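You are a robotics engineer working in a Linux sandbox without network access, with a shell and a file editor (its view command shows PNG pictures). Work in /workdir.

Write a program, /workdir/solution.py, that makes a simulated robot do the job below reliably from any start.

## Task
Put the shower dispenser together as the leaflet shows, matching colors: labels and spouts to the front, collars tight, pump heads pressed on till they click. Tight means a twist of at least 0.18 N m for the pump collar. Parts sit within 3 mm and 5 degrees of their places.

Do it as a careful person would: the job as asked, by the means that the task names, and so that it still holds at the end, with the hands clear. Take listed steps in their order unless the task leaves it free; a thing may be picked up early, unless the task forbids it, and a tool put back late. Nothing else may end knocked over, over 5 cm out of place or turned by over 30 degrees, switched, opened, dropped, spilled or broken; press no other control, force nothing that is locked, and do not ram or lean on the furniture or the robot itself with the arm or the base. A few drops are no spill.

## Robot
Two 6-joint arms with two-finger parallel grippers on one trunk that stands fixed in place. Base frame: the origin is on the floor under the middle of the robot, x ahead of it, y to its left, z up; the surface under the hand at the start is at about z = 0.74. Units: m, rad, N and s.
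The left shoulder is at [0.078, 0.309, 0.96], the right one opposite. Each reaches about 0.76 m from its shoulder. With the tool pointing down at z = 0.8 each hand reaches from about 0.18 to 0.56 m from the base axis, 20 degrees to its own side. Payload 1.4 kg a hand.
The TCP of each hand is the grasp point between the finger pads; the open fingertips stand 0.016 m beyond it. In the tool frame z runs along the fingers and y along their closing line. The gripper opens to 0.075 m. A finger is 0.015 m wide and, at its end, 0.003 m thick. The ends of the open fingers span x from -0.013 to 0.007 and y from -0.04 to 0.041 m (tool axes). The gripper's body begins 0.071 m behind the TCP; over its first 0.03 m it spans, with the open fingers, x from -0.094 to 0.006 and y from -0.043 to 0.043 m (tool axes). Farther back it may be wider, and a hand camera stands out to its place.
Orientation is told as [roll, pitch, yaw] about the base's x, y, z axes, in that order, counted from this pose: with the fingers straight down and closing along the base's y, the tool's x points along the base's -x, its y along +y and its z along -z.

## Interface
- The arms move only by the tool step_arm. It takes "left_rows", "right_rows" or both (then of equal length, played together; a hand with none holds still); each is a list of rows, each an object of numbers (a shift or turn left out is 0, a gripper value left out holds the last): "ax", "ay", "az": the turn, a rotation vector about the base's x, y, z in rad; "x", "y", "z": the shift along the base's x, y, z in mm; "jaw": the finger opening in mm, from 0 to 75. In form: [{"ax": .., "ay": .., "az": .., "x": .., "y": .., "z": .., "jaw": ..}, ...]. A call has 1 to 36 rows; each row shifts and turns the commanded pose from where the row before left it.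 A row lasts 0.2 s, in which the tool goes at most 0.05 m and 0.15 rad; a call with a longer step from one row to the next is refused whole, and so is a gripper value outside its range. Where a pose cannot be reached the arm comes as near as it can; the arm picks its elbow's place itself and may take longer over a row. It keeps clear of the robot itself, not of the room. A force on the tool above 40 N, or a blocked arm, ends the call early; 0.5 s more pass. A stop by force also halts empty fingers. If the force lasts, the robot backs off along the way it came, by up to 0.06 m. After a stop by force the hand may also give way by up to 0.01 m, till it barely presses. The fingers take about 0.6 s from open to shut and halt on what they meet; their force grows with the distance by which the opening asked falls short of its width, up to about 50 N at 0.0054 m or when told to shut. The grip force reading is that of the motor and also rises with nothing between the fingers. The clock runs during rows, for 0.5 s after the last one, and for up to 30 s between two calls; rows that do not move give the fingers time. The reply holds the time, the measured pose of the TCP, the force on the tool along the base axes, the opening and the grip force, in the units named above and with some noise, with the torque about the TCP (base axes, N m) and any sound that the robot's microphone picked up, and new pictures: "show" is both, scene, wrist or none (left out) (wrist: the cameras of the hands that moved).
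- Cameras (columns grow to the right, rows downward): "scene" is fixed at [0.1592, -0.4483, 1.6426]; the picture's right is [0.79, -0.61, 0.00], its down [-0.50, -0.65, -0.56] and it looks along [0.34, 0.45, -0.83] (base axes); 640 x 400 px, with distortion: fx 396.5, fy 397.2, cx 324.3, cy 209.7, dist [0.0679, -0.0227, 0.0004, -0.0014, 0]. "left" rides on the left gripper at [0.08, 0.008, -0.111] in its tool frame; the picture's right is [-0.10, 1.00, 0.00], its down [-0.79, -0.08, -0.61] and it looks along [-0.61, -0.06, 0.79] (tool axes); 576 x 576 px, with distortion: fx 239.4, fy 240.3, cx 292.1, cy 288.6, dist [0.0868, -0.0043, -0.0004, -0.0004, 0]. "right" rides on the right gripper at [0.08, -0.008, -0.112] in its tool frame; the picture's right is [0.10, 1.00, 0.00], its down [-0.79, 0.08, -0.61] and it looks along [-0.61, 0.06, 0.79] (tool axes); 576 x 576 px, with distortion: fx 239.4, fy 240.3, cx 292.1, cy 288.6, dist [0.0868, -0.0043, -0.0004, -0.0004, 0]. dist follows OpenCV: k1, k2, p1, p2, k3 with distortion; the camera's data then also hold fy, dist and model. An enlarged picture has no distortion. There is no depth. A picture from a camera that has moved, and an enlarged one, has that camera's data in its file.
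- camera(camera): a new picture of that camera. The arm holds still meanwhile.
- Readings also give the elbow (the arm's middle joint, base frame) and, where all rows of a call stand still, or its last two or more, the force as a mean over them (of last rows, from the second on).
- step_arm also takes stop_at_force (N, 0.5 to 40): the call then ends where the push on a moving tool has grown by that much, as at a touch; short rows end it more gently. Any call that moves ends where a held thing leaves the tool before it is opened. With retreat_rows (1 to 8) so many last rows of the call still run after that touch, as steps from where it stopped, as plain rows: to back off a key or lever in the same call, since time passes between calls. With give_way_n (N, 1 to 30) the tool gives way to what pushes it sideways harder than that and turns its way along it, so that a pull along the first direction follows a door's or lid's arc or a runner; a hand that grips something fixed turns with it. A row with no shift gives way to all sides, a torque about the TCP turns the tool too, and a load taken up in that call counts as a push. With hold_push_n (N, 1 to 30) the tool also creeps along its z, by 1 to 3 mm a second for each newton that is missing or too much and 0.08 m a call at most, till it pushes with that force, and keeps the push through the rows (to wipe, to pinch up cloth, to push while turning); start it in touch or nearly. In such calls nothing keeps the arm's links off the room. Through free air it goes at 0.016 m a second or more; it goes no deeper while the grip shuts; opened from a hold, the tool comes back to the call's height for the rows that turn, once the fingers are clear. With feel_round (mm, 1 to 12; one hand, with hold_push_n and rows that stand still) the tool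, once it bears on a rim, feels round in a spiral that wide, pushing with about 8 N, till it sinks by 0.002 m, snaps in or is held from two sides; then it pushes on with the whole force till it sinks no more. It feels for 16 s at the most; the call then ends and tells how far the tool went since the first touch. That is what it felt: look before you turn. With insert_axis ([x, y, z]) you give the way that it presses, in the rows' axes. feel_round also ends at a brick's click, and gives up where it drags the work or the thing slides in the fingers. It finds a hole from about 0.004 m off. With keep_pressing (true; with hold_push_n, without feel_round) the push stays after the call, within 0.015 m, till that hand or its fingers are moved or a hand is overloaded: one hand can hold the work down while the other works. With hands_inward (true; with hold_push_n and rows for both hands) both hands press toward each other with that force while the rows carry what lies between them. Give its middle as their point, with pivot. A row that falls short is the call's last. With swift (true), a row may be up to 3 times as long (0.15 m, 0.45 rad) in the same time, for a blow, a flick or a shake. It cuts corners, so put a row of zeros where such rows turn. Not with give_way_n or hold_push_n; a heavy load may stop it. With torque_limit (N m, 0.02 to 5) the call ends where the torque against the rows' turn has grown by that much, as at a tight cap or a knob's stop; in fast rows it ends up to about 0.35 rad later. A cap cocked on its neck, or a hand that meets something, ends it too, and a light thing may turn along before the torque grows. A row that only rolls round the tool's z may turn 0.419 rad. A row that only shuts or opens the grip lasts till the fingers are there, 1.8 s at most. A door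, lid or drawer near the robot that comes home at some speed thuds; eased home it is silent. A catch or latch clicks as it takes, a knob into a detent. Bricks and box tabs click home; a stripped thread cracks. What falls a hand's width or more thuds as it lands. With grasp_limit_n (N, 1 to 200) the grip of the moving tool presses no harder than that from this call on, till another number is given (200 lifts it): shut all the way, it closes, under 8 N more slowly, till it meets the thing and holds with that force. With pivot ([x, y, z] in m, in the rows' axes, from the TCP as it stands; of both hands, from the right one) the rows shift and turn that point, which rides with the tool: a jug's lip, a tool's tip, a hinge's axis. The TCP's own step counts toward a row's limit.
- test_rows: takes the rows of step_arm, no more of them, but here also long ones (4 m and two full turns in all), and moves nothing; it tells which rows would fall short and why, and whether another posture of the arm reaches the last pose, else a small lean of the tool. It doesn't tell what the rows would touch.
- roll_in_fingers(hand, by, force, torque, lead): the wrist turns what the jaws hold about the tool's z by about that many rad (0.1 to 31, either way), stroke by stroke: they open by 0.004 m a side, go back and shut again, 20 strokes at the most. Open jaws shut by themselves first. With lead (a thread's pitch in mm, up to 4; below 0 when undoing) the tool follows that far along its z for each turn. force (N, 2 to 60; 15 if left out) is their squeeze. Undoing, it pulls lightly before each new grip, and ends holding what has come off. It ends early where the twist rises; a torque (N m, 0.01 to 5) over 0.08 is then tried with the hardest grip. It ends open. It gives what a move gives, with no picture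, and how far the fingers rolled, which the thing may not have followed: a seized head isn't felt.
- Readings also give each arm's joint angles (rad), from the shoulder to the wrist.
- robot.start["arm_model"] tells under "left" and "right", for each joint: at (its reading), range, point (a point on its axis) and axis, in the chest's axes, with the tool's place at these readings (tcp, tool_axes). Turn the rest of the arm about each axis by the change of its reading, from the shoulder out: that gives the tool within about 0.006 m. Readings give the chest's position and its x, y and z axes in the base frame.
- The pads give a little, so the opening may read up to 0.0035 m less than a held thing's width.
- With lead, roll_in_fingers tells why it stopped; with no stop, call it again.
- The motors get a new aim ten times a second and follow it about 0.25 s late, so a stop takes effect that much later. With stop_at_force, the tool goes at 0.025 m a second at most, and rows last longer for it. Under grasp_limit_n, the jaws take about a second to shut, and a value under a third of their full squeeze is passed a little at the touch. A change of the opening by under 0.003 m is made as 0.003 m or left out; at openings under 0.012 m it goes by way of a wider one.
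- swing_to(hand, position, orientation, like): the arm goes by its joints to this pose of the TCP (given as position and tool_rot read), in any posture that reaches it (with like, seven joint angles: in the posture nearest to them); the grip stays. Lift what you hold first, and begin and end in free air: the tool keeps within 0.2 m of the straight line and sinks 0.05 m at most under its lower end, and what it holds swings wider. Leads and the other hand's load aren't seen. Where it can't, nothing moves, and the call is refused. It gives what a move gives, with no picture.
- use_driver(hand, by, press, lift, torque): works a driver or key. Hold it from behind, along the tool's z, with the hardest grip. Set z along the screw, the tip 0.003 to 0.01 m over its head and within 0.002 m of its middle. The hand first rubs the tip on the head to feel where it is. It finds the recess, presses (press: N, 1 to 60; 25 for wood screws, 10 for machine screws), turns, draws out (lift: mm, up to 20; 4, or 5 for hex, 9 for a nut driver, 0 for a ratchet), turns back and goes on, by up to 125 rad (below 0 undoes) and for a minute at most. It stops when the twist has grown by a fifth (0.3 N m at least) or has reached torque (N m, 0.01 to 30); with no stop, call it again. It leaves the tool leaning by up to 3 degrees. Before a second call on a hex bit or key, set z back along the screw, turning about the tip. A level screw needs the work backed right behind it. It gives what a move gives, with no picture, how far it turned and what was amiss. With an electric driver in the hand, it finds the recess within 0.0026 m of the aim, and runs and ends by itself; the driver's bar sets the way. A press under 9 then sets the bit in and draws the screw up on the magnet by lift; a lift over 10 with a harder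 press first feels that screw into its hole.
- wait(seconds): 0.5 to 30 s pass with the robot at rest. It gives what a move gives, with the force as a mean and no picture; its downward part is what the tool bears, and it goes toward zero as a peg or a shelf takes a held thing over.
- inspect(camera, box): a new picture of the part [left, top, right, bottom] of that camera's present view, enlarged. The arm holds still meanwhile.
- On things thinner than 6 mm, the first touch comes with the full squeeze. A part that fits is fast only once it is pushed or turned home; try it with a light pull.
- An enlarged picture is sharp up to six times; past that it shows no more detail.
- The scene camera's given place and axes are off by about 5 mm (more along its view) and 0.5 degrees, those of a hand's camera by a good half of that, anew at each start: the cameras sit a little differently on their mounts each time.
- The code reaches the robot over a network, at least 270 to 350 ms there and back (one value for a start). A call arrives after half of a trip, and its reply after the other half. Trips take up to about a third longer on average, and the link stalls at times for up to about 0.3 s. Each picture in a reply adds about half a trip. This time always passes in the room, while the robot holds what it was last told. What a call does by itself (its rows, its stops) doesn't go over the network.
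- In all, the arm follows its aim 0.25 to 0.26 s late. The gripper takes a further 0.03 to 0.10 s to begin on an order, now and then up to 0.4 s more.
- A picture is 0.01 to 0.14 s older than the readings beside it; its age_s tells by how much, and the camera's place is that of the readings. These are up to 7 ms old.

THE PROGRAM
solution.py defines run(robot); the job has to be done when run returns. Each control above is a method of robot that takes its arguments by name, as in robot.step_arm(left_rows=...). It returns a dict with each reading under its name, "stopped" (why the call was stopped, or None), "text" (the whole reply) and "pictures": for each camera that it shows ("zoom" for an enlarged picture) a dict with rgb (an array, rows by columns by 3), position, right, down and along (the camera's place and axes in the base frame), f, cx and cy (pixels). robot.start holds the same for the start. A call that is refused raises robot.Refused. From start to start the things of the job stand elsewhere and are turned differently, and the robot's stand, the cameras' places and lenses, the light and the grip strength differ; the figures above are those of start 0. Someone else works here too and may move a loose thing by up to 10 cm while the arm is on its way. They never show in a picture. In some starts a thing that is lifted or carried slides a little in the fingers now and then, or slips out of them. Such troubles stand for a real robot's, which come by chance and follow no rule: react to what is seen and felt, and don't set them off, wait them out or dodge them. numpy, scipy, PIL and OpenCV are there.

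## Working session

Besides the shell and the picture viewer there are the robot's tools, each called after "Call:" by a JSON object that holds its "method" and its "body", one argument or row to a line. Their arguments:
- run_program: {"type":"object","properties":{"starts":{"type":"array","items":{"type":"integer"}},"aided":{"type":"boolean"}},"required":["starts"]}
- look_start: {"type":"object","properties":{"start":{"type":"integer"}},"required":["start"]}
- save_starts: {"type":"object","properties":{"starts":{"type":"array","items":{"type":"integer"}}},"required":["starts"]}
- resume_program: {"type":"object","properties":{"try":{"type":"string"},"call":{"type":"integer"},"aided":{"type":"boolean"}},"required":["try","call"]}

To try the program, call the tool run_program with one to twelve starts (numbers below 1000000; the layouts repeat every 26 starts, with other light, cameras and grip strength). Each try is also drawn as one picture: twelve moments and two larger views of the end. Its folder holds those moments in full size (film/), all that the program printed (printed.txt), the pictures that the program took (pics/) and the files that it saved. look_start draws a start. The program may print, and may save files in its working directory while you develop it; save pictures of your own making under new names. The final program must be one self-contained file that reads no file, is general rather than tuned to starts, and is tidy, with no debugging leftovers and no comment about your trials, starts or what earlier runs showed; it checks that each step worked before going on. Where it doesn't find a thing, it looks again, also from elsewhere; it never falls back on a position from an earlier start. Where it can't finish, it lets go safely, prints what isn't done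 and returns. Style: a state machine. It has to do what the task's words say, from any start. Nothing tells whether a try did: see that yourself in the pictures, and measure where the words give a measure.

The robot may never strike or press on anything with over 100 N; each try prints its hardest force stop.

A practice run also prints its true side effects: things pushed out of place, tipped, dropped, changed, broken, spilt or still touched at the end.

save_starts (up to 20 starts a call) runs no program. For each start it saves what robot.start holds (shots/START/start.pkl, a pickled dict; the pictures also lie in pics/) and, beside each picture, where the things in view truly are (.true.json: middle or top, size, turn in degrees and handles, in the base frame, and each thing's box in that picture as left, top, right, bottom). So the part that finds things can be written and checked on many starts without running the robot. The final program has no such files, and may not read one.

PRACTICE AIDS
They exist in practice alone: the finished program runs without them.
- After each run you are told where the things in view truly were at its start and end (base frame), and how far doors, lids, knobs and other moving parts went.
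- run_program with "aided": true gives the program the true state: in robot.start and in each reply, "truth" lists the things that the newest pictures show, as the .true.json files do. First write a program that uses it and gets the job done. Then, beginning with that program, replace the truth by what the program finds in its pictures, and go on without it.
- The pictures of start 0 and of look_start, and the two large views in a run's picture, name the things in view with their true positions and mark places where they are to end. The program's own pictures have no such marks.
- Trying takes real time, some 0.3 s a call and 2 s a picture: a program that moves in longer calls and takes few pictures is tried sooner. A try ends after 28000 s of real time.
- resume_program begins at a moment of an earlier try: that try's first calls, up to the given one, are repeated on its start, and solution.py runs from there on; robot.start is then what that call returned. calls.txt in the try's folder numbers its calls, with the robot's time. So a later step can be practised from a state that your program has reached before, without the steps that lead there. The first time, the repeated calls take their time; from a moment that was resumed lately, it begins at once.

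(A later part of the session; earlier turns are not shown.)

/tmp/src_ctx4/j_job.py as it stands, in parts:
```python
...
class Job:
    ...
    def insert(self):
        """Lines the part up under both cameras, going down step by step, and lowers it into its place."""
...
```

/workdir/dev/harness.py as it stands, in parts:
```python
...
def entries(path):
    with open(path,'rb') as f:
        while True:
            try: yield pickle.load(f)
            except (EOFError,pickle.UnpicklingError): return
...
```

```bash
cd /workdir && cat src/c_vision.py; head -60 runs/014_start30/log.txt
```

```text
# -------------------------------------------------------------------------------------------------------- vision

HUES = {'teal': (172, 20, 0.20, 0.34), 'purple': (275, 24, 0.18, 0.32), 'orange': (23, 10, 0.45, 0.62),
        'wood': (32, 15, 0.24, 0.38)}
COLOURS = ('teal', 'purple', 'orange')


def sample(image, uv):
    places = uv.reshape(len(uv), -1, 2).astype(np.float32)
    values = cv2.remap(image, places, None, cv2.INTER_LINEAR, borderMode=cv2.BORDER_REPLICATE)
    return values.reshape(uv.shape[:-1] + image.shape[2:])


class Lens:
    def __init__(self, raw):
        self.f = np.array([raw['f'], raw.get('fy') or raw['f']], float)
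        self.c = np.array([raw['cx'], raw['cy']], float) - 0.5
        self.dist = None if raw.get('dist') is None else np.array(raw['dist'], float)
        self.size = np.array(raw['rgb'].shape[1::-1])

    def project(self, points):
        xy = points[..., :2] / np.maximum(points[..., 2:], 1e-3)
        if self.dist is not None:
            k1, k2, p1, p2, k3 = self.dist
            x, y = xy[..., 0], xy[..., 1]
            r2 = np.minimum(x * x + y * y, 3.0)
            xy = xy * (1 + r2 * (k1 + r2 * (k2 + r2 * k3)))[..., None] + np.stack(
                [2 * p1 * x * y + p2 * (r2 + 2 * x * x), p1 * (r2 + 2 * y * y) + 2 * p2 * x * y], -1)
        return xy * self.f + self.c

    def inside(self, uv, border=0):
        return ((uv >= border) & (uv <= self.size - 1 - border)).all(-1)


class Picture(Lens):
    def __init__(self, raw, camera):
        super().__init__(raw)
        self.camera = camera
        u, _, vt = np.linalg.svd(np.c_[raw['right'], raw['down'], raw['along']])
        self.read = pose(u @ vt, raw['position'])
        self.rgb = cv2.GaussianBlur(raw['rgb'].astype(np.float32), (0, 0), 0.7)
        self.hsv = cv2.cvtColor(cv2.GaussianBlur(self.rgb, (0, 0), 0.8), cv2.COLOR_RGB2HSV)
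        self.maps = {}

    def likeness(self, tint):
        """How well each pixel goes with a tint, from 0 to 1."""
        if tint not in self.maps:
            hue, saturation, value = cv2.split(self.hsv)
            if tint in HUES:
                middle, width, pale, full = HUES[tint]
                like = ramp(np.abs(hue - middle), width + 6, width) * ramp(saturation, pale, full) * ramp(value, 8, 20)
            else:
                like = ramp(saturation * value / (value + 25), 0.4, 0.25)
                like *= ramp(value, 190, 130) if tint == 'black' else ramp(value, 25, 55)
            self.maps[tint] = like.astype(np.float32)
        return self.maps[tint]

    def contrast(self, tint):
        """A map in which a thing of this tint stands higher than what is round it."""
        if tint in HUES:
            return self.likeness(tint)
        light = np.log(self.rgb + 10)
        if tint == 'black':
            return self.likeness(tint) - light.mean(2)
        return self.likeness(tint) + light.mean(2) + 2 * np.clip(light[..., 0] - light[..., 2], -0.3, 0.25)


def hidden(points, triangles):
    """Which points lie behind any of the triangles, all in the camera's frame."""
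    out = np.zeros(len(points), bool)
    if not len(points):
        return out
    flat, seen = triangles[..., :2] / np.maximum(triangles[..., 2:], 1e-3), points[:, :2] / points[:, 2:]
    depth = triangles[..., Z]
    overlap = ((flat.max(1) >= seen.min(0)) & (flat.min(1) <= seen.max(0))).all(1)
    t = triangles[(depth.max(1) > 0.005) & (depth.min(1) < points[:, Z].max()) & (overlap | (depth.min(1) < 0.005))]
    normals = np.cross(t[:, 1] - t[:, 0], t[:, 2] - t[:, 0])
    level = (normals * t[:, 0]).sum(1)
    t, normals, level = t[level < 0], normals[level < 0], level[level < 0]
    sides = np.cross(t, np.roll(t, -1, 1))
    i, j = np.nonzero((points @ sides[:, 0].T <= 0) & (points @ sides[:, 1].T <= 0) & (points @ sides[:, 2].T <= 0))
    share = level[j] / np.minimum((points[i] * normals[j]).sum(1), -1e-20)
    out[i[(1 - share) * length(points[i]) > 0.0008]] = True
    return out


def outline(picture, shape, T, blockers, most=330):
    """Points of the shape's frame along its visible edges, the edges' outward normals in the picture, and which of
    the points lie on its silhouette. T is the shape's pose in the camera's frame."""
    A, B = apply(T, shape.ends[:, 0]), apply(T, shape.ends[:, 1])
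    N = shape.normals @ T[:3, :3].T
    facing = (N * (A + B)[:, None]).sum(2) < 0
    rim = facing[:, 0] != facing[:, 1]
    edge = np.nonzero((rim | (shape.sharp & facing[:, 0])) & (np.minimum(A[:, Z], B[:, Z]) > 0.02))[0]
    span = length(picture.project(B[edge]) - picture.project(A[edge])) + 1e-9
    total = np.r_[0, np.cumsum(span)]
    places = np.arange(1.0, total[-1], max(2.5, total[-1] / 4000))
    k = np.searchsorted(total, places) - 1
    edge, t = edge[k], (places - total[k]) / span[k]
    t = (t * A[edge, Z] / (t * A[edge, Z] + (1 - t) * B[edge, Z]))[:, None]
    P = A[edge] + (B[edge] - A[edge]) * t
    keep = np.nonzero(picture.inside(picture.project(P), 4))[0]
    keep = keep[::1 + len(keep) // (2 * most)]
    keep = keep[~hidden(P[keep], np.vstack([apply(T, shape.triangles), blockers]))]
    edge, P = edge[keep], P[keep]
    uv = picture.project(P)
    normal = unit(picture.project(P + (B[edge] - A[edge]) * 1e-3) - uv)[:, ::-1] * [1, -1]
    normal *= np.where(((picture.project(P + 1e-4 * N[edge].sum(1)) - uv) * normal).sum(1) < 0, -1, 1)[:, None]
    return apply(inverse(T), P), normal, rim[edge]


def edges_near(picture, tint, uv, normal, rim, reach):
    """For each point, the offsets along its normal of the edges that could be the thing's, and their worth."""
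    steps = np.arange(-reach - 3, reach + 4)
    along = normal[:, ::-1] * [-1, 1]
    grid = (uv[:, None, None] + normal[:, None, None] * steps[:, None, None]
            + along[:, None, None] * np.array([-2.0, -1.0, 0.0, 1.0, 2.0])[:, None])
    patch = sample(picture.rgb, grid)
    colour = patch.mean(2)
    slope = length(colour[:, 2:] - colour[:, :-2])
    before, here, after = slope[:, 1:-3], slope[:, 2:-2], slope[:, 3:-1]
    log = np.log(patch + 10)
    across = ((log[:, 4:-2] - log[:, 2:-4]).mean(2) ** 2).sum(2) / 4
    skewed = ((log[:, 3:-3, 3:] - log[:, 3:-3, :2]).mean(2) ** 2).sum(2) / 9
    worth = ((here >= before) & (here > after)) * across / (across + 3 * skewed + 0.035 ** 2)
    like = sample(picture.likeness(tint), grid[:, :, 2])
    inner, outer = like[:, :-6], like[:, 6:]
    if tint in HUES:
        worth *= np.where(rim[:, None], 0.1 + inner * (0.9 - 0.25 * outer), 0.1 + 0.7 * np.maximum(inner, outer))
    else:
        worth *= 0.25 + 0.75 * inner
    if tint == 'black':
        worth *= np.where(rim[:, None] & (colour[:, 5:-1] < colour[:, 1:-5]).all(2), 0.4, 1.0)
    offsets = steps[3:-3] + np.clip(0.5 * (before - after) / np.minimum(before - 2 * here + after, -1e-9), -0.5, 0.5)
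    best = np.argsort(-worth, 1)[:, :6 if reach > 8 else 3]
    return np.take_along_axis(offsets, best, 1), np.take_along_axis(worth, best, 1)


@dataclass
class Match:
    """What a picture says of a pose T: the cost of a twist d from it is d' info d / 2 - pull' d. Support is the share
    of the outline that was found."""
    T: np.ndarray
    info: np.ndarray = None
    pull: np.ndarray = None
    support: float = 0.0
    points: int = 0


def register(picture, shape, tint, T, cov, blockers):
    """Matches a shape's edges to the picture, from many guesses drawn round T with the covariance cov."""
    root = np.linalg.cholesky(cov + 1e-12 * np.eye(6))
    random = np.random.default_rng(0)
    z, scatter = np.zeros(6), np.eye(6)
    for guesses in (70, 12, 1):
        here = T @ motion(root @ z)
        points, normal, rim = outline(picture, shape, here, blockers)
        if len(points) < 12:
            return Match(T)
        P = apply(here, points)
        uv = picture.project(P)
        gain = np.stack([((picture.project(P + 1e-5 * a) - uv) * normal).sum(1) for a in here[:3, :3].T], 1) / 1e-5
        J = np.c_[gain, np.cross(points, gain)]
        A = J @ root
        doubt = np.percentile(np.sqrt(((A @ scatter) * A).sum(1)), 80)
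        blur = picture.f[0] / np.median(P[:, Z]) * 0.2 * MM
        fine = max(0.9, blur)
        offsets, worth = edges_near(picture, tint, uv, normal, rim, int(min(2.8 * doubt + 2 * fine + 1, 70)))
        offsets += (A @ z)[:, None]
        share = min(1.0, 25 / len(points))
        trials = z + random.standard_normal((guesses, 6)) @ np.linalg.cholesky(scatter).T
        trials[0] = z
        for width in np.geomspace(max(fine, 0.45 * doubt), fine, 7):
            near = worth * np.exp(-0.5 * ((offsets - (trials @ A.T)[..., None]) / width) ** 2)
            total = near.sum(2) + 1e-12
            target = (near * offsets).sum(2) / total
            weight = total / (total + 0.2) * share / (0.12 + blur ** 2 + 0.25 * (width - fine) ** 2)
            H = (A.T * weight[:, None]) @ A + np.eye(6)
            trials = np.linalg.solve(H, ((weight * target) @ A)[..., None])[..., 0]
        support = near.max(2).mean(1)
        k = np.argmax(support - 0.006 * (trials ** 2).sum(1))
        match = Match(here, (J.T * weight[k]) @ J, (weight[k] * (target[k] - A @ z)) @ J, support[k], len(points))
        z = trials[k]
        scatter = np.linalg.inv(np.eye(6) + (H[k] - np.eye(6)) * (0.004 if guesses > 12 else 0.1))
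    return match


class Chart:
    """A picture as seen from above: how much it shows of a tint on level planes, and where it shows anything."""

    def __init__(self, picture, tint, bodies, allowed):
        self.picture, self.allowed, self.eye = picture, allowed, picture.camera.pose[:3, 3]
        self.view = inverse(picture.camera.pose)
        free = np.ones(picture.rgb.shape[:2], np.uint8)
        for T, shape in bodies:
            for P in (apply(self.view @ T, piece) for piece in shape.pieces):
                if P[:, Z].min() > 0.02:
                    cv2.fillConvexPoly(free, cv2.convexHull(np.int32(np.clip(picture.project(P), -9999, 9999))), 0)
        self.maps = np.dstack([picture.contrast(tint), cv2.erode(free, np.ones((5, 5), np.uint8))]).astype(np.float32)

    def plane(self, xs, ys, height):
        places = np.stack([*np.meshgrid(xs, ys), np.full((len(ys), len(xs)), height)], -1)
        P = apply(self.view, places)
        uv = self.picture.project(P)
        values, free = cv2.split(sample(self.maps, uv))
        seen = free * (self.picture.inside(uv) & (P[..., Z] > 0.05) & self.allowed(places))
        return places, values * seen, seen

    def spots(self, middle, radius, height, size):
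        """The places round a point, at a height, where there is a spot of about this size."""
        step = 0.004
        steps = np.arange(-radius - size, radius + size, step)
        places, values, seen = self.plane(middle[X] + steps, middle[Y] + steps, height)
        narrow, wide = (cv2.GaussianBlur(values, (0, 0), s / step) / (cv2.GaussianBlur(seen, (0, 0), s / step) + 0.02)
                        for s in (0.3 * size, 0.9 * size))
        spot = (narrow - wide) * seen
        peak = (spot > 0.05) & (spot == cv2.dilate(spot, np.ones((7, 7), np.uint8)))
        peak &= length((places - middle)[..., :2]) < radius
        return places[peak][np.argsort(-spot[peak])[:5]]

    def overlay(self, shape, poses, play):
        """Slides the silhouettes of a shape at poses of one place by up to play metres. Gives for each how well it
        stands out where it does so best, and the pose that has it there."""
        centre = apply(poses, shape.centre[None]).mean((0, 1))
        rays = [apply(poses, piece) - self.eye for piece in shape.pieces]
        flat = [(self.eye - centre + r * (centre[Z] - self.eye[Z]) / np.minimum(r[..., Z:], -0.03))[..., :2] for r in rays]
        rim = min(0.25 * shape.radius, 0.008)
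        half, cell = 40, (max(np.abs(f).max() for f in flat) + rim) / 40
        slack = int(play / cell)
        steps = np.arange(-half - slack, half + slack + 1) * cell
        _, values, seen = self.plane(centre[X] + steps, centre[Y] + steps, centre[Z])
        band = cv2.getStructuringElement(cv2.MORPH_ELLIPSE, (2 * max(1, round(rim / cell)) + 1,) * 2)
        found = []
        for k, T in enumerate(poses):
            mask = np.zeros((2 * half + 1,) * 2, np.float32)
            for corners in flat:
                cv2.fillConvexPoly(mask, cv2.convexHull(np.int32((corners[k] / cell + half) * 16)), 1, shift=4)
            inner, inner_seen, outer, outer_seen = (cv2.matchTemplate(image, part / max(part.sum(), 1), cv2.TM_CCORR)
                                                    for part in (mask, cv2.dilate(mask, band) - mask)
                                                    for image in (values, seen))
            score = inner / (inner_seen + 1e-3) - outer / (outer_seen + 1e-3)
            _, best, _, place = cv2.minMaxLoc(score * ramp(inner_seen, 0.25, 1) ** 0.4 * ramp(outer_seen, 0.2, 0.5))
            found.append((best, shift(*(np.array(place) - slack) * cell) @ T))
        return found


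166 270 == choose collar 2 right lean 53 head 70  cpu 1
166 270 == approach purple head left lean 49 head 37  cpu 1
170 270    see purple head 0.44/425 d=2.8 0.6deg
170 270    see purple head 0.44/422 d=3.4 1.1deg
170 270 == grasp purple head left lean 36 head 83  cpu 1
172 270    see purple head 0.44/513 d=0.7 0.2deg
172 270    see purple head 0.44/510 d=2.4 1.0deg
173 284   nudge [ 0.    0.74  0.   -0.48  0.46  0.42] err [ 0.   -0.08  0.19 -0.14 -0.11  0.1 ] lead [-0.    1.13 -0.24 -0.52  0.84  0.51]
173 284   settle 1 calls [-0.59 -0.23 -0.17]
176 284    see purple head 0.35/423 d=1.3 0.4deg
176 284    see purple head 0.36/421 d=1.4 0.4deg
176 284 == carry purple head left lean 36 head 83  cpu 1
177 293 == align purple head left lean 36 head -31  cpu 2
177 293   miss 2.5 h 21.9 [-2.34 -0.96]
178 293    see purple head 0.42/380 d=0.3 0.3deg
178 293    see purple head 0.42/377 d=0.8 0.6deg
178 293    see purple bottle 0.78/85 d=2.7 0.3deg
178 293    see pump 2 0.70/146 d=0.9 0.5deg
178 293    see collar 2 0.71/279 d=1.5 0.2deg
179 293    see purple bottle 0.00/0 d=0.0 0.0deg
179 293    see purple bottle 0.00/0 d=0.0 0.0deg
179 293    see pump 2 0.76/141 d=3.5 0.4deg
179 293    see collar 2 0.52/249 d=0.8 0.2deg
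179 293    see purple head 0.06/268 d=0.2 0.1deg
179 293    see purple head 0.59/231 d=10.8 2.8deg
179 293   miss 1.7 h 17.1 [-1.22  1.22]
181 293    see purple head 0.41/372 d=2.5 0.9deg
181 293    see purple head 0.46/373 d=2.7 3.1deg
181 293    see purple bottle 0.74/99 d=4.1 0.7deg
181 293    see pump 2 0.72/120 d=1.2 0.3deg
181 293    see collar 2 0.70/274 d=1.6 0.2deg
182 293    see purple bottle 0.01/55 d=0.8 0.1deg
182 293    see purple bottle 0.01/61 d=3.3 0.2deg
182 293    see pump 2 0.21/119 d=0.1 0.0deg
182 293    see collar 2 0.10/243 d=2.4 0.4deg
182 293    see purple head 0.51/271 d=1.4 0.6deg
182 293    see purple head 0.55/268 d=3.3 1.4deg
182 293   miss 5.4 h 14.0 [-1.93 -5.02]
183 300   nudge [ 0.    0.    0.    0.    1.45 -0.4 ] err [-0.    0.    0.59  0.09  0.17  0.23] lead [-0.11  0.46 -0.89  0.25  0.61 -0.8 ]
183 300   miss 2.6 h 10.2 [-2.39  1.1 ]
184 301   nudge [ 0.    0.   -0.66  0.    0.    0.  ] err [-0.    0.09  0.45  0.09 -0.1   0.04] lead [-0.05  0.13 -1.34  0.04  0.41 -0.38]
185 301    see purple head 0.40/384 d=0.5 0.4deg
185 301    see purple head 0.47/378 d=0.8 3.3deg
185 301    see purple bottle 0.84/103 d=1.0 0.2deg
185 301    see pump 2 0.70/98 d=0.4 0.1deg
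185 301    see collar 2 0.62/316 d=0.3 0.4deg
186 301    see purple bottle 0.00/59 d=0.3 0.0deg
186 301    see purple bottle 0.05/95 d=8.3 1.1deg
186 301    see pump 2 0.21/110 d=0.6 0.1deg
186 301    see collar 2 0.10/249 d=2.6 0.3deg
186 301    see purple head 0.48/265 d=0.8 0.5deg
186 301    see purple head 0.55/264 d=2.8 1.6deg
186 301   miss 2.6 h 10.2 [-2.41  1.09]
187 304   nudge [ 0.    0.   -0.66  0.    0.    0.  ] err [ 0.    0.06  0.52  0.26 -0.    0.  ] lead [-0.03  0.09 -1.07 -0.11  0.16 -0.19]
187 304   miss 3.3 h 10.1 [-2.97  1.32]
188 306   nudge [ 0.   0.  -0.8  0.   0.   0. ] err [ 0.    0.13 -0.06  0.42 -0.    0.  ] lead [-0.01 -0.1  -1.02 -0.48  0.08 -0.09]
188 306   miss 1.8 h 13.3 [-1.65  0.75]
189 307   nudge [ 0.    0.    0.   -0.42  0.    0.  ] err [-0.3  -0.18  0.43 -0.26 -0.    0.  ] lead [ 0.3   0.12 -0.72 -0.34  0.04 -0.05]
190 307    see purple head 0.40/385 d=0.2 0.2deg
190 307    see purple head 0.45/375 d=0.5 3.1deg
```

```bash
cd /workdir && python3 ov.py 014_start30 178 179 190 191 196 197 s=.7 p=1 && ls runs/014_start30
```

```text
calls.txt
ck.pkl
film
film.png
log.txt
ov.pkl
pics
printed.txt
rec.pkl
solution.py
```

View /workdir/v/a.png

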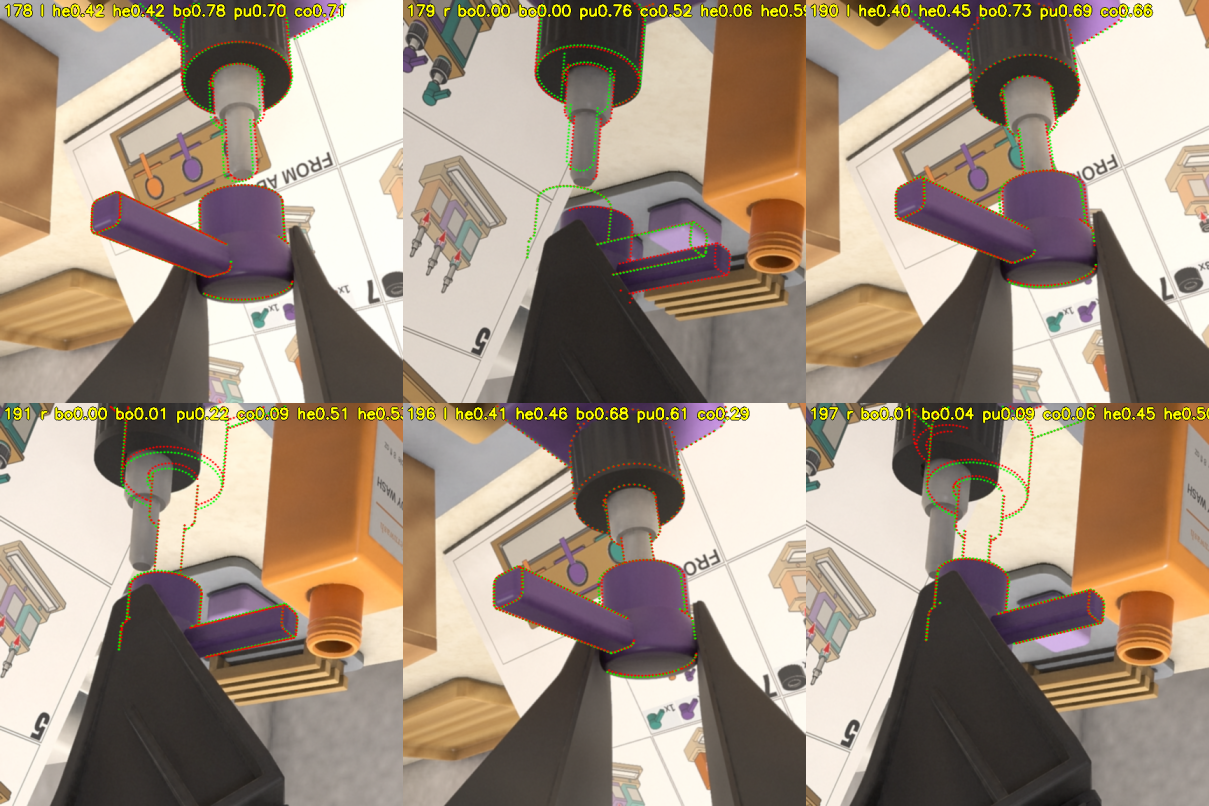

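```bash
cd /workdir && cat dev/dbg.py && python3 ov.py 014_start30 170 172 176 178 s=1.1 c=2
```

```text
"""development helpers for main.py"""
import sys,pickle,json,time
sys.path.insert(0,'/workdir/dev')
import numpy as np,cv2
import main as M
from main import *
import rec
from PIL import Image
np.set_printoptions(precision=2,suppress=True,linewidth=200)
def save(ims,out='/workdir/v/a.png',cols=3,scale=1):
    if scale!=1: ims=[cv2.resize(i,None,fx=scale,fy=scale,interpolation=cv2.INTER_AREA) for i in ims]
    h=max(i.shape[0] for i in ims);w=max(i.shape[1] for i in ims);rows=(len(ims)+cols-1)//cols
    A=np.zeros((rows*h,min(cols,len(ims))*w,3),np.uint8)
    for k,i in enumerate(ims): A[k//cols*h:k//cols*h+i.shape[0],k%cols*w:k%cols*w+i.shape[1]]=i
    Image.fromarray(A).save(out)
def draw(w,pic,text='',things=None,gamma=.75,hands=False):
    im=np.uint8(255*(pic.rgb/255)**gamma).copy()
    items=[(t.pose,t.shape,t) for t in (things or w.known())]+[(a.pose,hand_shape(round(a.width/MM)),None) for a in w.arms if hands]
    for P,shape,t in items:
        T=inverse(pic.camera.pose)@P
        X_,n,rim=outline(pic,shape,T,w.blockers(pic.camera,t) if t else np.zeros((0,3,3)),most=200)
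        for p in pic.project(apply(T,X_)): cv2.circle(im,(int(p[0]*16),int(p[1]*16)),10,(255,0,0) if t and t.tint not in('orange','wood') else (0,60,255),-1,cv2.LINE_AA,4)
    cv2.putText(im,str(text),(4,22),0,.7,(0,0,0),4);cv2.putText(im,str(text),(4,22),0,.7,(255,255,0),2)
    return im
NAMES={'holder':'holder','trough':'trough','yoke':'yoke','teal bottle':'shampoo','purple bottle':'conditioner','orange bottle':'body wash','teal head':'teal pump','purple head':'purple pump','orange head':'orange pump','pump':'dip tube','collar':'collar'}
def compare(w,truth):
    """errors against the truth, after matching the holders"""
    H=[t for t in truth if 'holder' in t['name']]
    G=np.eye(4)
    if H and w.holder.known: G=shift(*H[0]['centre'][:2],MAT)@turn(Z,np.radians(H[0]['yaw']+90))@inverse(w.holder.pose)
    out={}
    for t in w.things:
        key=NAMES.get(t.name) or NAMES.get(t.name.split()[0])
        c=[x for x in truth if key and key in x['name']]
        if not c: continue
        if not t.known: out[t.name]=None;continue
        P=G@t.pose;ce=apply(P,t.shape.centre[None])[0];x=min(c,key=lambda x:length(ce-x['centre']))
        per={BOTTLE_:360 for BOTTLE_ in ()}.get(0) or (360 if t.kind in(BOTTLE,HEAD) else 180)
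        dy=0 if t.kind in(PUMP,COLLAR) or x['tilt']>30 else (np.degrees(np.arctan2(P[1,0],P[0,0]))-90-x['yaw']+per/2)%per-per/2
        out[t.name]=np.r_[(ce-x['centre'])*1e3,dy,np.degrees(t.tilt)-x['tilt']]
    return out
def fmt(e): return ' | '.join('%s %s'%(k,'--' if v is None else ' '.join('%.1f'%x for x in v)) for k,v in e.items())
def replay(path):
    """yields (world, n, tag, picture, arm, truth) for each picture of a recorded run, keeping the arms' readings"""
    L=rec.load(path);st=rec.unpack(L[0][3]);w=World(st);A={a.name:a for a in w.arms}
    truth=list({(t['name'],tuple(t['centre'])):t for l in L for t in l[3].get('truth',[])}.values())
    for n,name,kw,r,tag in L[1:]:
        r=rec.unpack(r)
        for a in w.arms:
            for row in kw.get(a.name+'_rows',[]):
                T=chain(a.mount,a.command)[-1];T=pose(Rotation.from_rotvec([row.get(k,0) for k in('ax','ay','az')]).as_matrix()@T[:3,:3],T[:3,3]+np.array([row.get(k,0) for k in 'xyz'])*MM);a.command=joints_for(a.mount,T)
            if name=='step_arm': a.take_reading(a.read_pose(r),a.name+'_rows' in kw);a.width=r[a.name+'_gripper_width']
        if name in('camera','inspect'):
            a=A[kw['camera']];p=Picture(list(r['pictures'].values())[0],a.camera);a.take_reading(p.read@inverse(a.eye))
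            yield w,n,tag,p,a,truth
```

View /workdir/v/a.png

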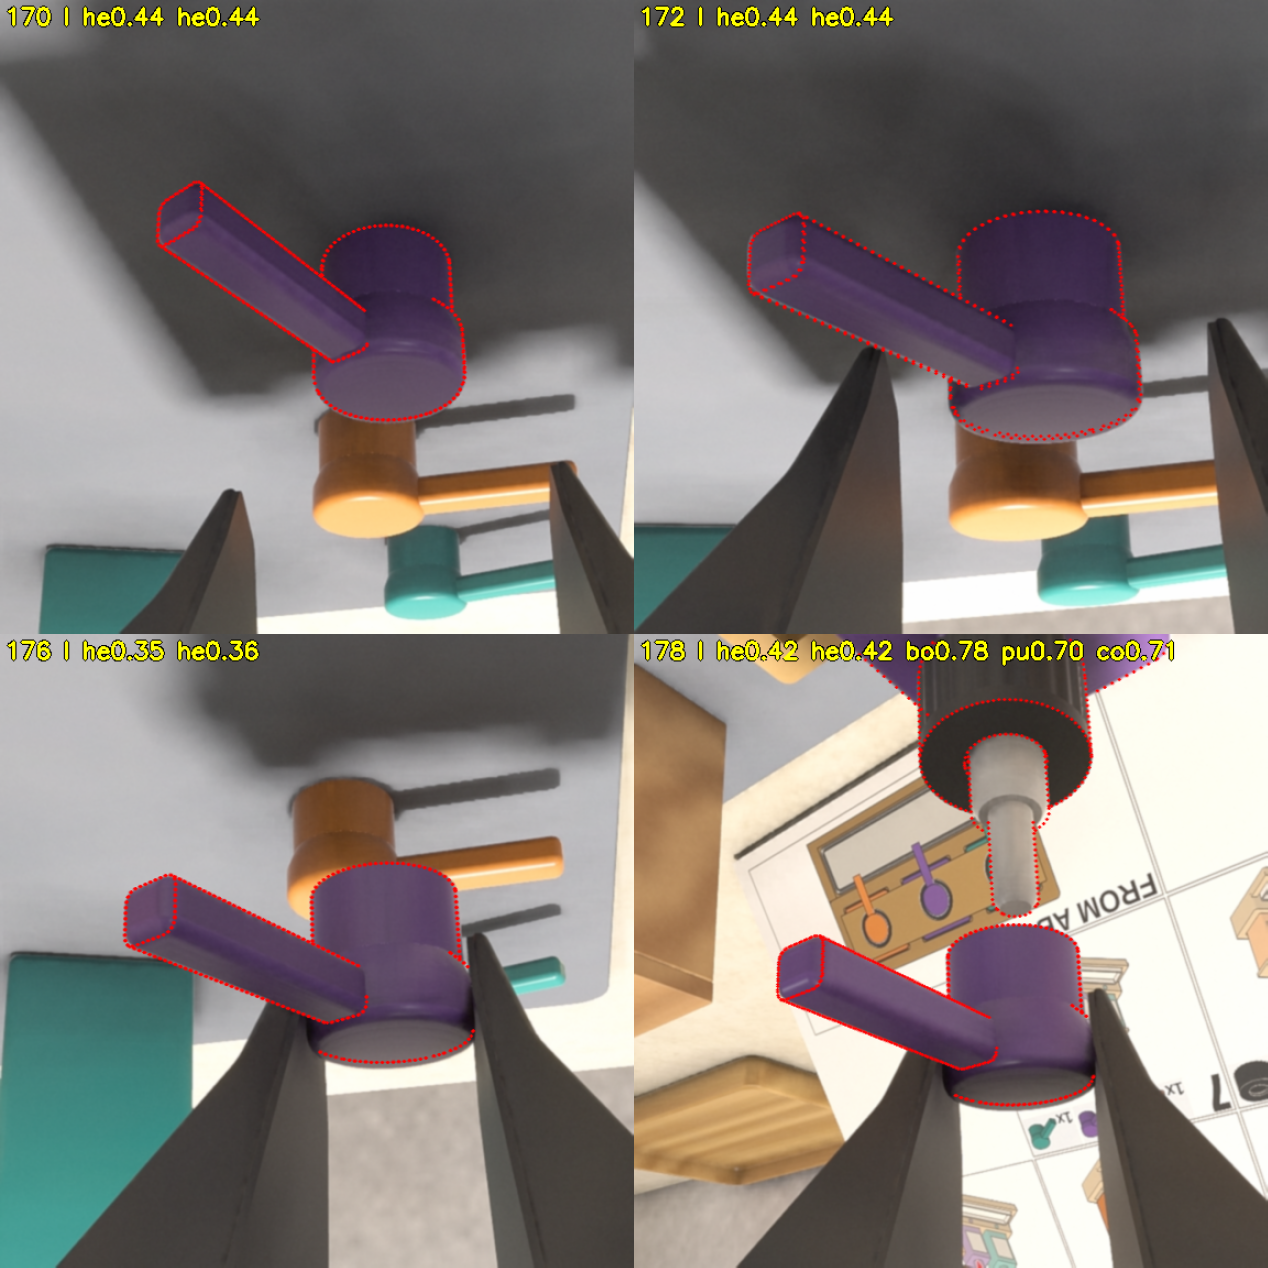

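```bash
cd /workdir && cat > /tmp/a.py <<'E'
import sys;sys.path.insert(0,'/workdir')
from dev.dbg import *
from harness import entries,loads
for n,name,kw,r,tag in entries('runs/014_start30/rec.pkl'):
    if n in(170,178,179,191,197):
        print(n,kw)
        for t in r.get('truth',[]): print('  ',{k:v for k,v in t.items() if k not in('box','handles')})
E
python3 /tmp/a.py | cut -c1-220 | head -50
```

```text
170 {'camera': 'left', 'box': [183, 125, 352, 294]}
   {'name': 'square shampoo bottle', 'centre': [0.495, 0.406, 0.812], 'size': [0.052, 0.052, 0.129], 'yaw': -115.0, 'tilt': 0, 'foot_top_z': [0.748, 0.877]}
   {'name': 'dip tube pump', 'centre': [0.608, -0.13, 0.831], 'size': [0.023, 0.023, 0.144], 'yaw': -90.0, 'tilt': 0, 'foot_top_z': [0.759, 0.903]}
   {'name': 'square conditioner bottle', 'centre': [0.568, 0.081, 0.82], 'size': [0.052, 0.052, 0.129], 'yaw': -90.0, 'tilt': 0, 'foot_top_z': [0.756, 0.885]}
   {'name': 'dip tube pump', 'centre': [0.567, 0.082, 0.849], 'size': [0.023, 0.023, 0.144], 'yaw': -49.0, 'tilt': 0, 'foot_top_z': [0.777, 0.921]}
   {'name': 'square body wash bottle', 'centre': [0.596, 0.253, 0.812], 'size': [0.052, 0.052, 0.129], 'yaw': -86.0, 'tilt': 0, 'foot_top_z': [0.748, 0.877]}
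   {'name': 'dip tube pump', 'centre': [0.608, -0.23, 0.831], 'size': [0.023, 0.023, 0.144], 'yaw': -90.0, 'tilt': 0, 'foot_top_z': [0.759, 0.903]}
   {'name': 'bamboo neck yoke', 'centre': [0.403, -0.175, 0.763], 'size': [0.2, 0.044, 0.006], 'yaw': -90.0, 'tilt': 0, 'foot_top_z': [0.76, 0.766]}
   {'name': 'long drip trough', 'centre': [0.42, 0.106, 0.755], 'size': [0.191, 0.041, 0.015], 'yaw': 106.0, 'tilt': 0, 'foot_top_z': [0.748, 0.763]}
   {'name': 'pump collar', 'centre': [0.503, -0.11, 0.757], 'size': [0.031, 0.031, 0.018], 'yaw': -90.0, 'tilt': 0, 'foot_top_z': [0.748, 0.766]}
   {'name': 'teal pump head', 'centre': [0.382, 0.396, 0.759], 'size': [0.025, 0.058, 0.023], 'yaw': -75.0, 'tilt': 0, 'foot_top_z': [0.748, 0.771]}
   {'name': 'pump collar', 'centre': [0.568, 0.081, 0.881], 'size': [0.031, 0.031, 0.018], 'yaw': -81.0, 'tilt': 0, 'foot_top_z': [0.872, 0.89]}
   {'name': 'purple pump head', 'centre': [0.389, 0.256, 0.759], 'size': [0.025, 0.058, 0.023], 'yaw': 24.0, 'tilt': 0, 'foot_top_z': [0.748, 0.771]}
   {'name': 'pump collar', 'centre': [0.503, -0.24, 0.757], 'size': [0.031, 0.031, 0.018], 'yaw': -90.0, 'tilt': 0, 'foot_top_z': [0.748, 0.766]}
   {'name': 'orange pump head', 'centre': [0.381, 0.325, 0.759], 'size': [0.025, 0.058, 0.023], 'yaw': -90.0, 'tilt': 0, 'foot_top_z': [0.748, 0.771]}
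   {'name': 'dispenser board', 'centre': [0.498, 0.08, 0.803], 'size': [0.78, 0.32, 0.127], 'yaw': -90.0, 'tilt': 0, 'foot_top_z': [0.74, 0.867]}
   {'name': 'bamboo dispenser holder', 'centre': [0.542, 0.08, 0.766], 'size': [0.214, 0.125, 0.036], 'yaw': -90.0, 'tilt': 0, 'foot_top_z': [0.748, 0.784]}
178 {'camera': 'left', 'box': [181, 152, 358, 329]}
   {'name': 'square shampoo bottle', 'centre': [0.495, 0.406, 0.812], 'size': [0.052, 0.052, 0.129], 'yaw': -115.0, 'tilt': 0, 'foot_top_z': [0.748, 0.877]}
   {'name': 'dip tube pump', 'centre': [0.608, -0.13, 0.831], 'size': [0.023, 0.023, 0.144], 'yaw': -90.0, 'tilt': 0, 'foot_top_z': [0.759, 0.903]}
   {'name': 'square conditioner bottle', 'centre': [0.568, 0.081, 0.82], 'size': [0.052, 0.052, 0.129], 'yaw': -90.0, 'tilt': 0, 'foot_top_z': [0.756, 0.885]}
   {'name': 'dip tube pump', 'centre': [0.567, 0.082, 0.849], 'size': [0.023, 0.023, 0.144], 'yaw': -49.0, 'tilt': 0, 'foot_top_z': [0.777, 0.921]}
   {'name': 'square body wash bottle', 'centre': [0.596, 0.253, 0.812], 'size': [0.052, 0.052, 0.129], 'yaw': -86.0, 'tilt': 0, 'foot_top_z': [0.748, 0.877]}
   {'name': 'dip tube pump', 'centre': [0.608, -0.23, 0.831], 'size': [0.023, 0.023, 0.144], 'yaw': -90.0, 'tilt': 0, 'foot_top_z': [0.759, 0.903]}
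   {'name': 'bamboo neck yoke', 'centre': [0.403, -0.175, 0.763], 'size': [0.2, 0.044, 0.006], 'yaw': -90.0, 'tilt': 0, 'foot_top_z': [0.76, 0.766]}
   {'name': 'long drip trough', 'centre': [0.42, 0.106, 0.755], 'size': [0.191, 0.041, 0.015], 'yaw': 106.0, 'tilt': 0, 'foot_top_z': [0.748, 0.763]}
   {'name': 'pump collar', 'centre': [0.503, -0.11, 0.757], 'size': [0.031, 0.031, 0.018], 'yaw': -90.0, 'tilt': 0, 'foot_top_z': [0.748, 0.766]}
   {'name': 'teal pump head', 'centre': [0.382, 0.396, 0.759], 'size': [0.025, 0.058, 0.023], 'yaw': -75.0, 'tilt': 0, 'foot_top_z': [0.748, 0.771]}
   {'name': 'pump collar', 'centre': [0.568, 0.081, 0.881], 'size': [0.031, 0.031, 0.018], 'yaw': -81.0, 'tilt': 0, 'foot_top_z': [0.872, 0.89]}
   {'name': 'purple pump head', 'centre': [0.546, 0.084, 0.945], 'size': [0.025, 0.058, 0.023], 'yaw': -90.0, 'tilt': 1, 'foot_top_z': [0.933, 0.957]}
   {'name': 'pump collar', 'centre': [0.503, -0.24, 0.757], 'size': [0.031, 0.031, 0.018], 'yaw': -90.0, 'tilt': 0, 'foot_top_z': [0.748, 0.766]}
   {'name': 'orange pump head', 'centre': [0.381, 0.325, 0.759], 'size': [0.025, 0.058, 0.023], 'yaw': -90.0, 'tilt': 0, 'foot_top_z': [0.748, 0.771]}
   {'name': 'bamboo dispenser holder', 'centre': [0.542, 0.08, 0.766], 'size': [0.214, 0.125, 0.036], 'yaw': -90.0, 'tilt': 0, 'foot_top_z': [0.748, 0.784]}
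   {'name': 'dispenser board', 'centre': [0.498, 0.08, 0.803], 'size': [0.78, 0.32, 0.127], 'yaw': -90.0, 'tilt': 0, 'foot_top_z': [0.74, 0.867]}
179 {'camera': 'right', 'box': [240, 126, 336, 222]}
   {'name': 'square shampoo bottle', 'centre': [0.495, 0.406, 0.812], 'size': [0.052, 0.052, 0.129], 'yaw': -115.0, 'tilt': 0, 'foot_top_z': [0.748, 0.877]}
   {'name': 'dip tube pump', 'centre': [0.608, -0.13, 0.831], 'size': [0.023, 0.023, 0.144], 'yaw': -90.0, 'tilt': 0, 'foot_top_z': [0.759, 0.903]}
   {'name': 'square conditioner bottle', 'centre': [0.568, 0.081, 0.82], 'size': [0.052, 0.052, 0.129], 'yaw': -90.0, 'tilt': 0, 'foot_top_z': [0.756, 0.885]}
   {'name': 'dip tube pump', 'centre': [0.567, 0.082, 0.849], 'size': [0.023, 0.023, 0.144], 'yaw': -49.0, 'tilt': 0, 'foot_top_z': [0.777, 0.921]}
   {'name': 'square body wash bottle', 'centre': [0.596, 0.253, 0.812], 'size': [0.052, 0.052, 0.129], 'yaw': -86.0, 'tilt': 0, 'foot_top_z': [0.748, 0.877]}
   {'name': 'dip tube pump', 'centre': [0.608, -0.23, 0.831], 'size': [0.023, 0.023, 0.144], 'yaw': -90.0, 'tilt': 0, 'foot_top_z': [0.759, 0.903]}
   {'name': 'bamboo neck yoke', 'centre': [0.403, -0.175, 0.763], 'size': [0.2, 0.044, 0.006], 'yaw': -90.0, 'tilt': 0, 'foot_top_z': [0.76, 0.766]}
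   {'name': 'long drip trough', 'centre': [0.42, 0.106, 0.755], 'size': [0.191, 0.041, 0.015], 'yaw': 106.0, 'tilt': 0, 'foot_top_z': [0.748, 0.763]}
   {'name': 'pump collar', 'centre': [0.503, -0.11, 0.757], 'size': [0.031, 0.031, 0.018], 'yaw': -90.0, 'tilt': 0, 'foot_top_z': [0.748, 0.766]}
   {'name': 'teal pump head', 'centre': [0.382, 0.396, 0.759], 'size': [0.025, 0.058, 0.023], 'yaw': -75.0, 'tilt': 0, 'foot_top_z': [0.748, 0.771]}
   {'name': 'pump collar', 'centre': [0.568, 0.081, 0.881], 'size': [0.031, 0.031, 0.018], 'yaw': -81.0, 'tilt': 0, 'foot_top_z': [0.872, 0.89]}
   {'name': 'purple pump head', 'centre': [0.546, 0.084, 0.945], 'size': [0.025, 0.058, 0.023], 'yaw': -90.0, 'tilt': 1, 'foot_top_z': [0.933, 0.956]}
   {'name': 'pump collar', 'centre': [0.503, -0.24, 0.757], 'size': [0.031, 0.031, 0.018], 'yaw': -90.0, 'tilt': 0, 'foot_top_z': [0.748, 0.766]}
   {'name': 'orange pump head', 'centre': [0.381, 0.325, 0.759], 'size': [0.025, 0.058, 0.023], 'yaw': -90.0, 'tilt': 0, 'foot_top_z': [0.748, 0.771]}
   {'name': 'bamboo dispenser holder', 'centre': [0.542, 0.08, 0.766], 'size': [0.214, 0.125, 0.036], 'yaw': -90.0, 'tilt': 0, 'foot_top_z': [0.748, 0.784]}
```

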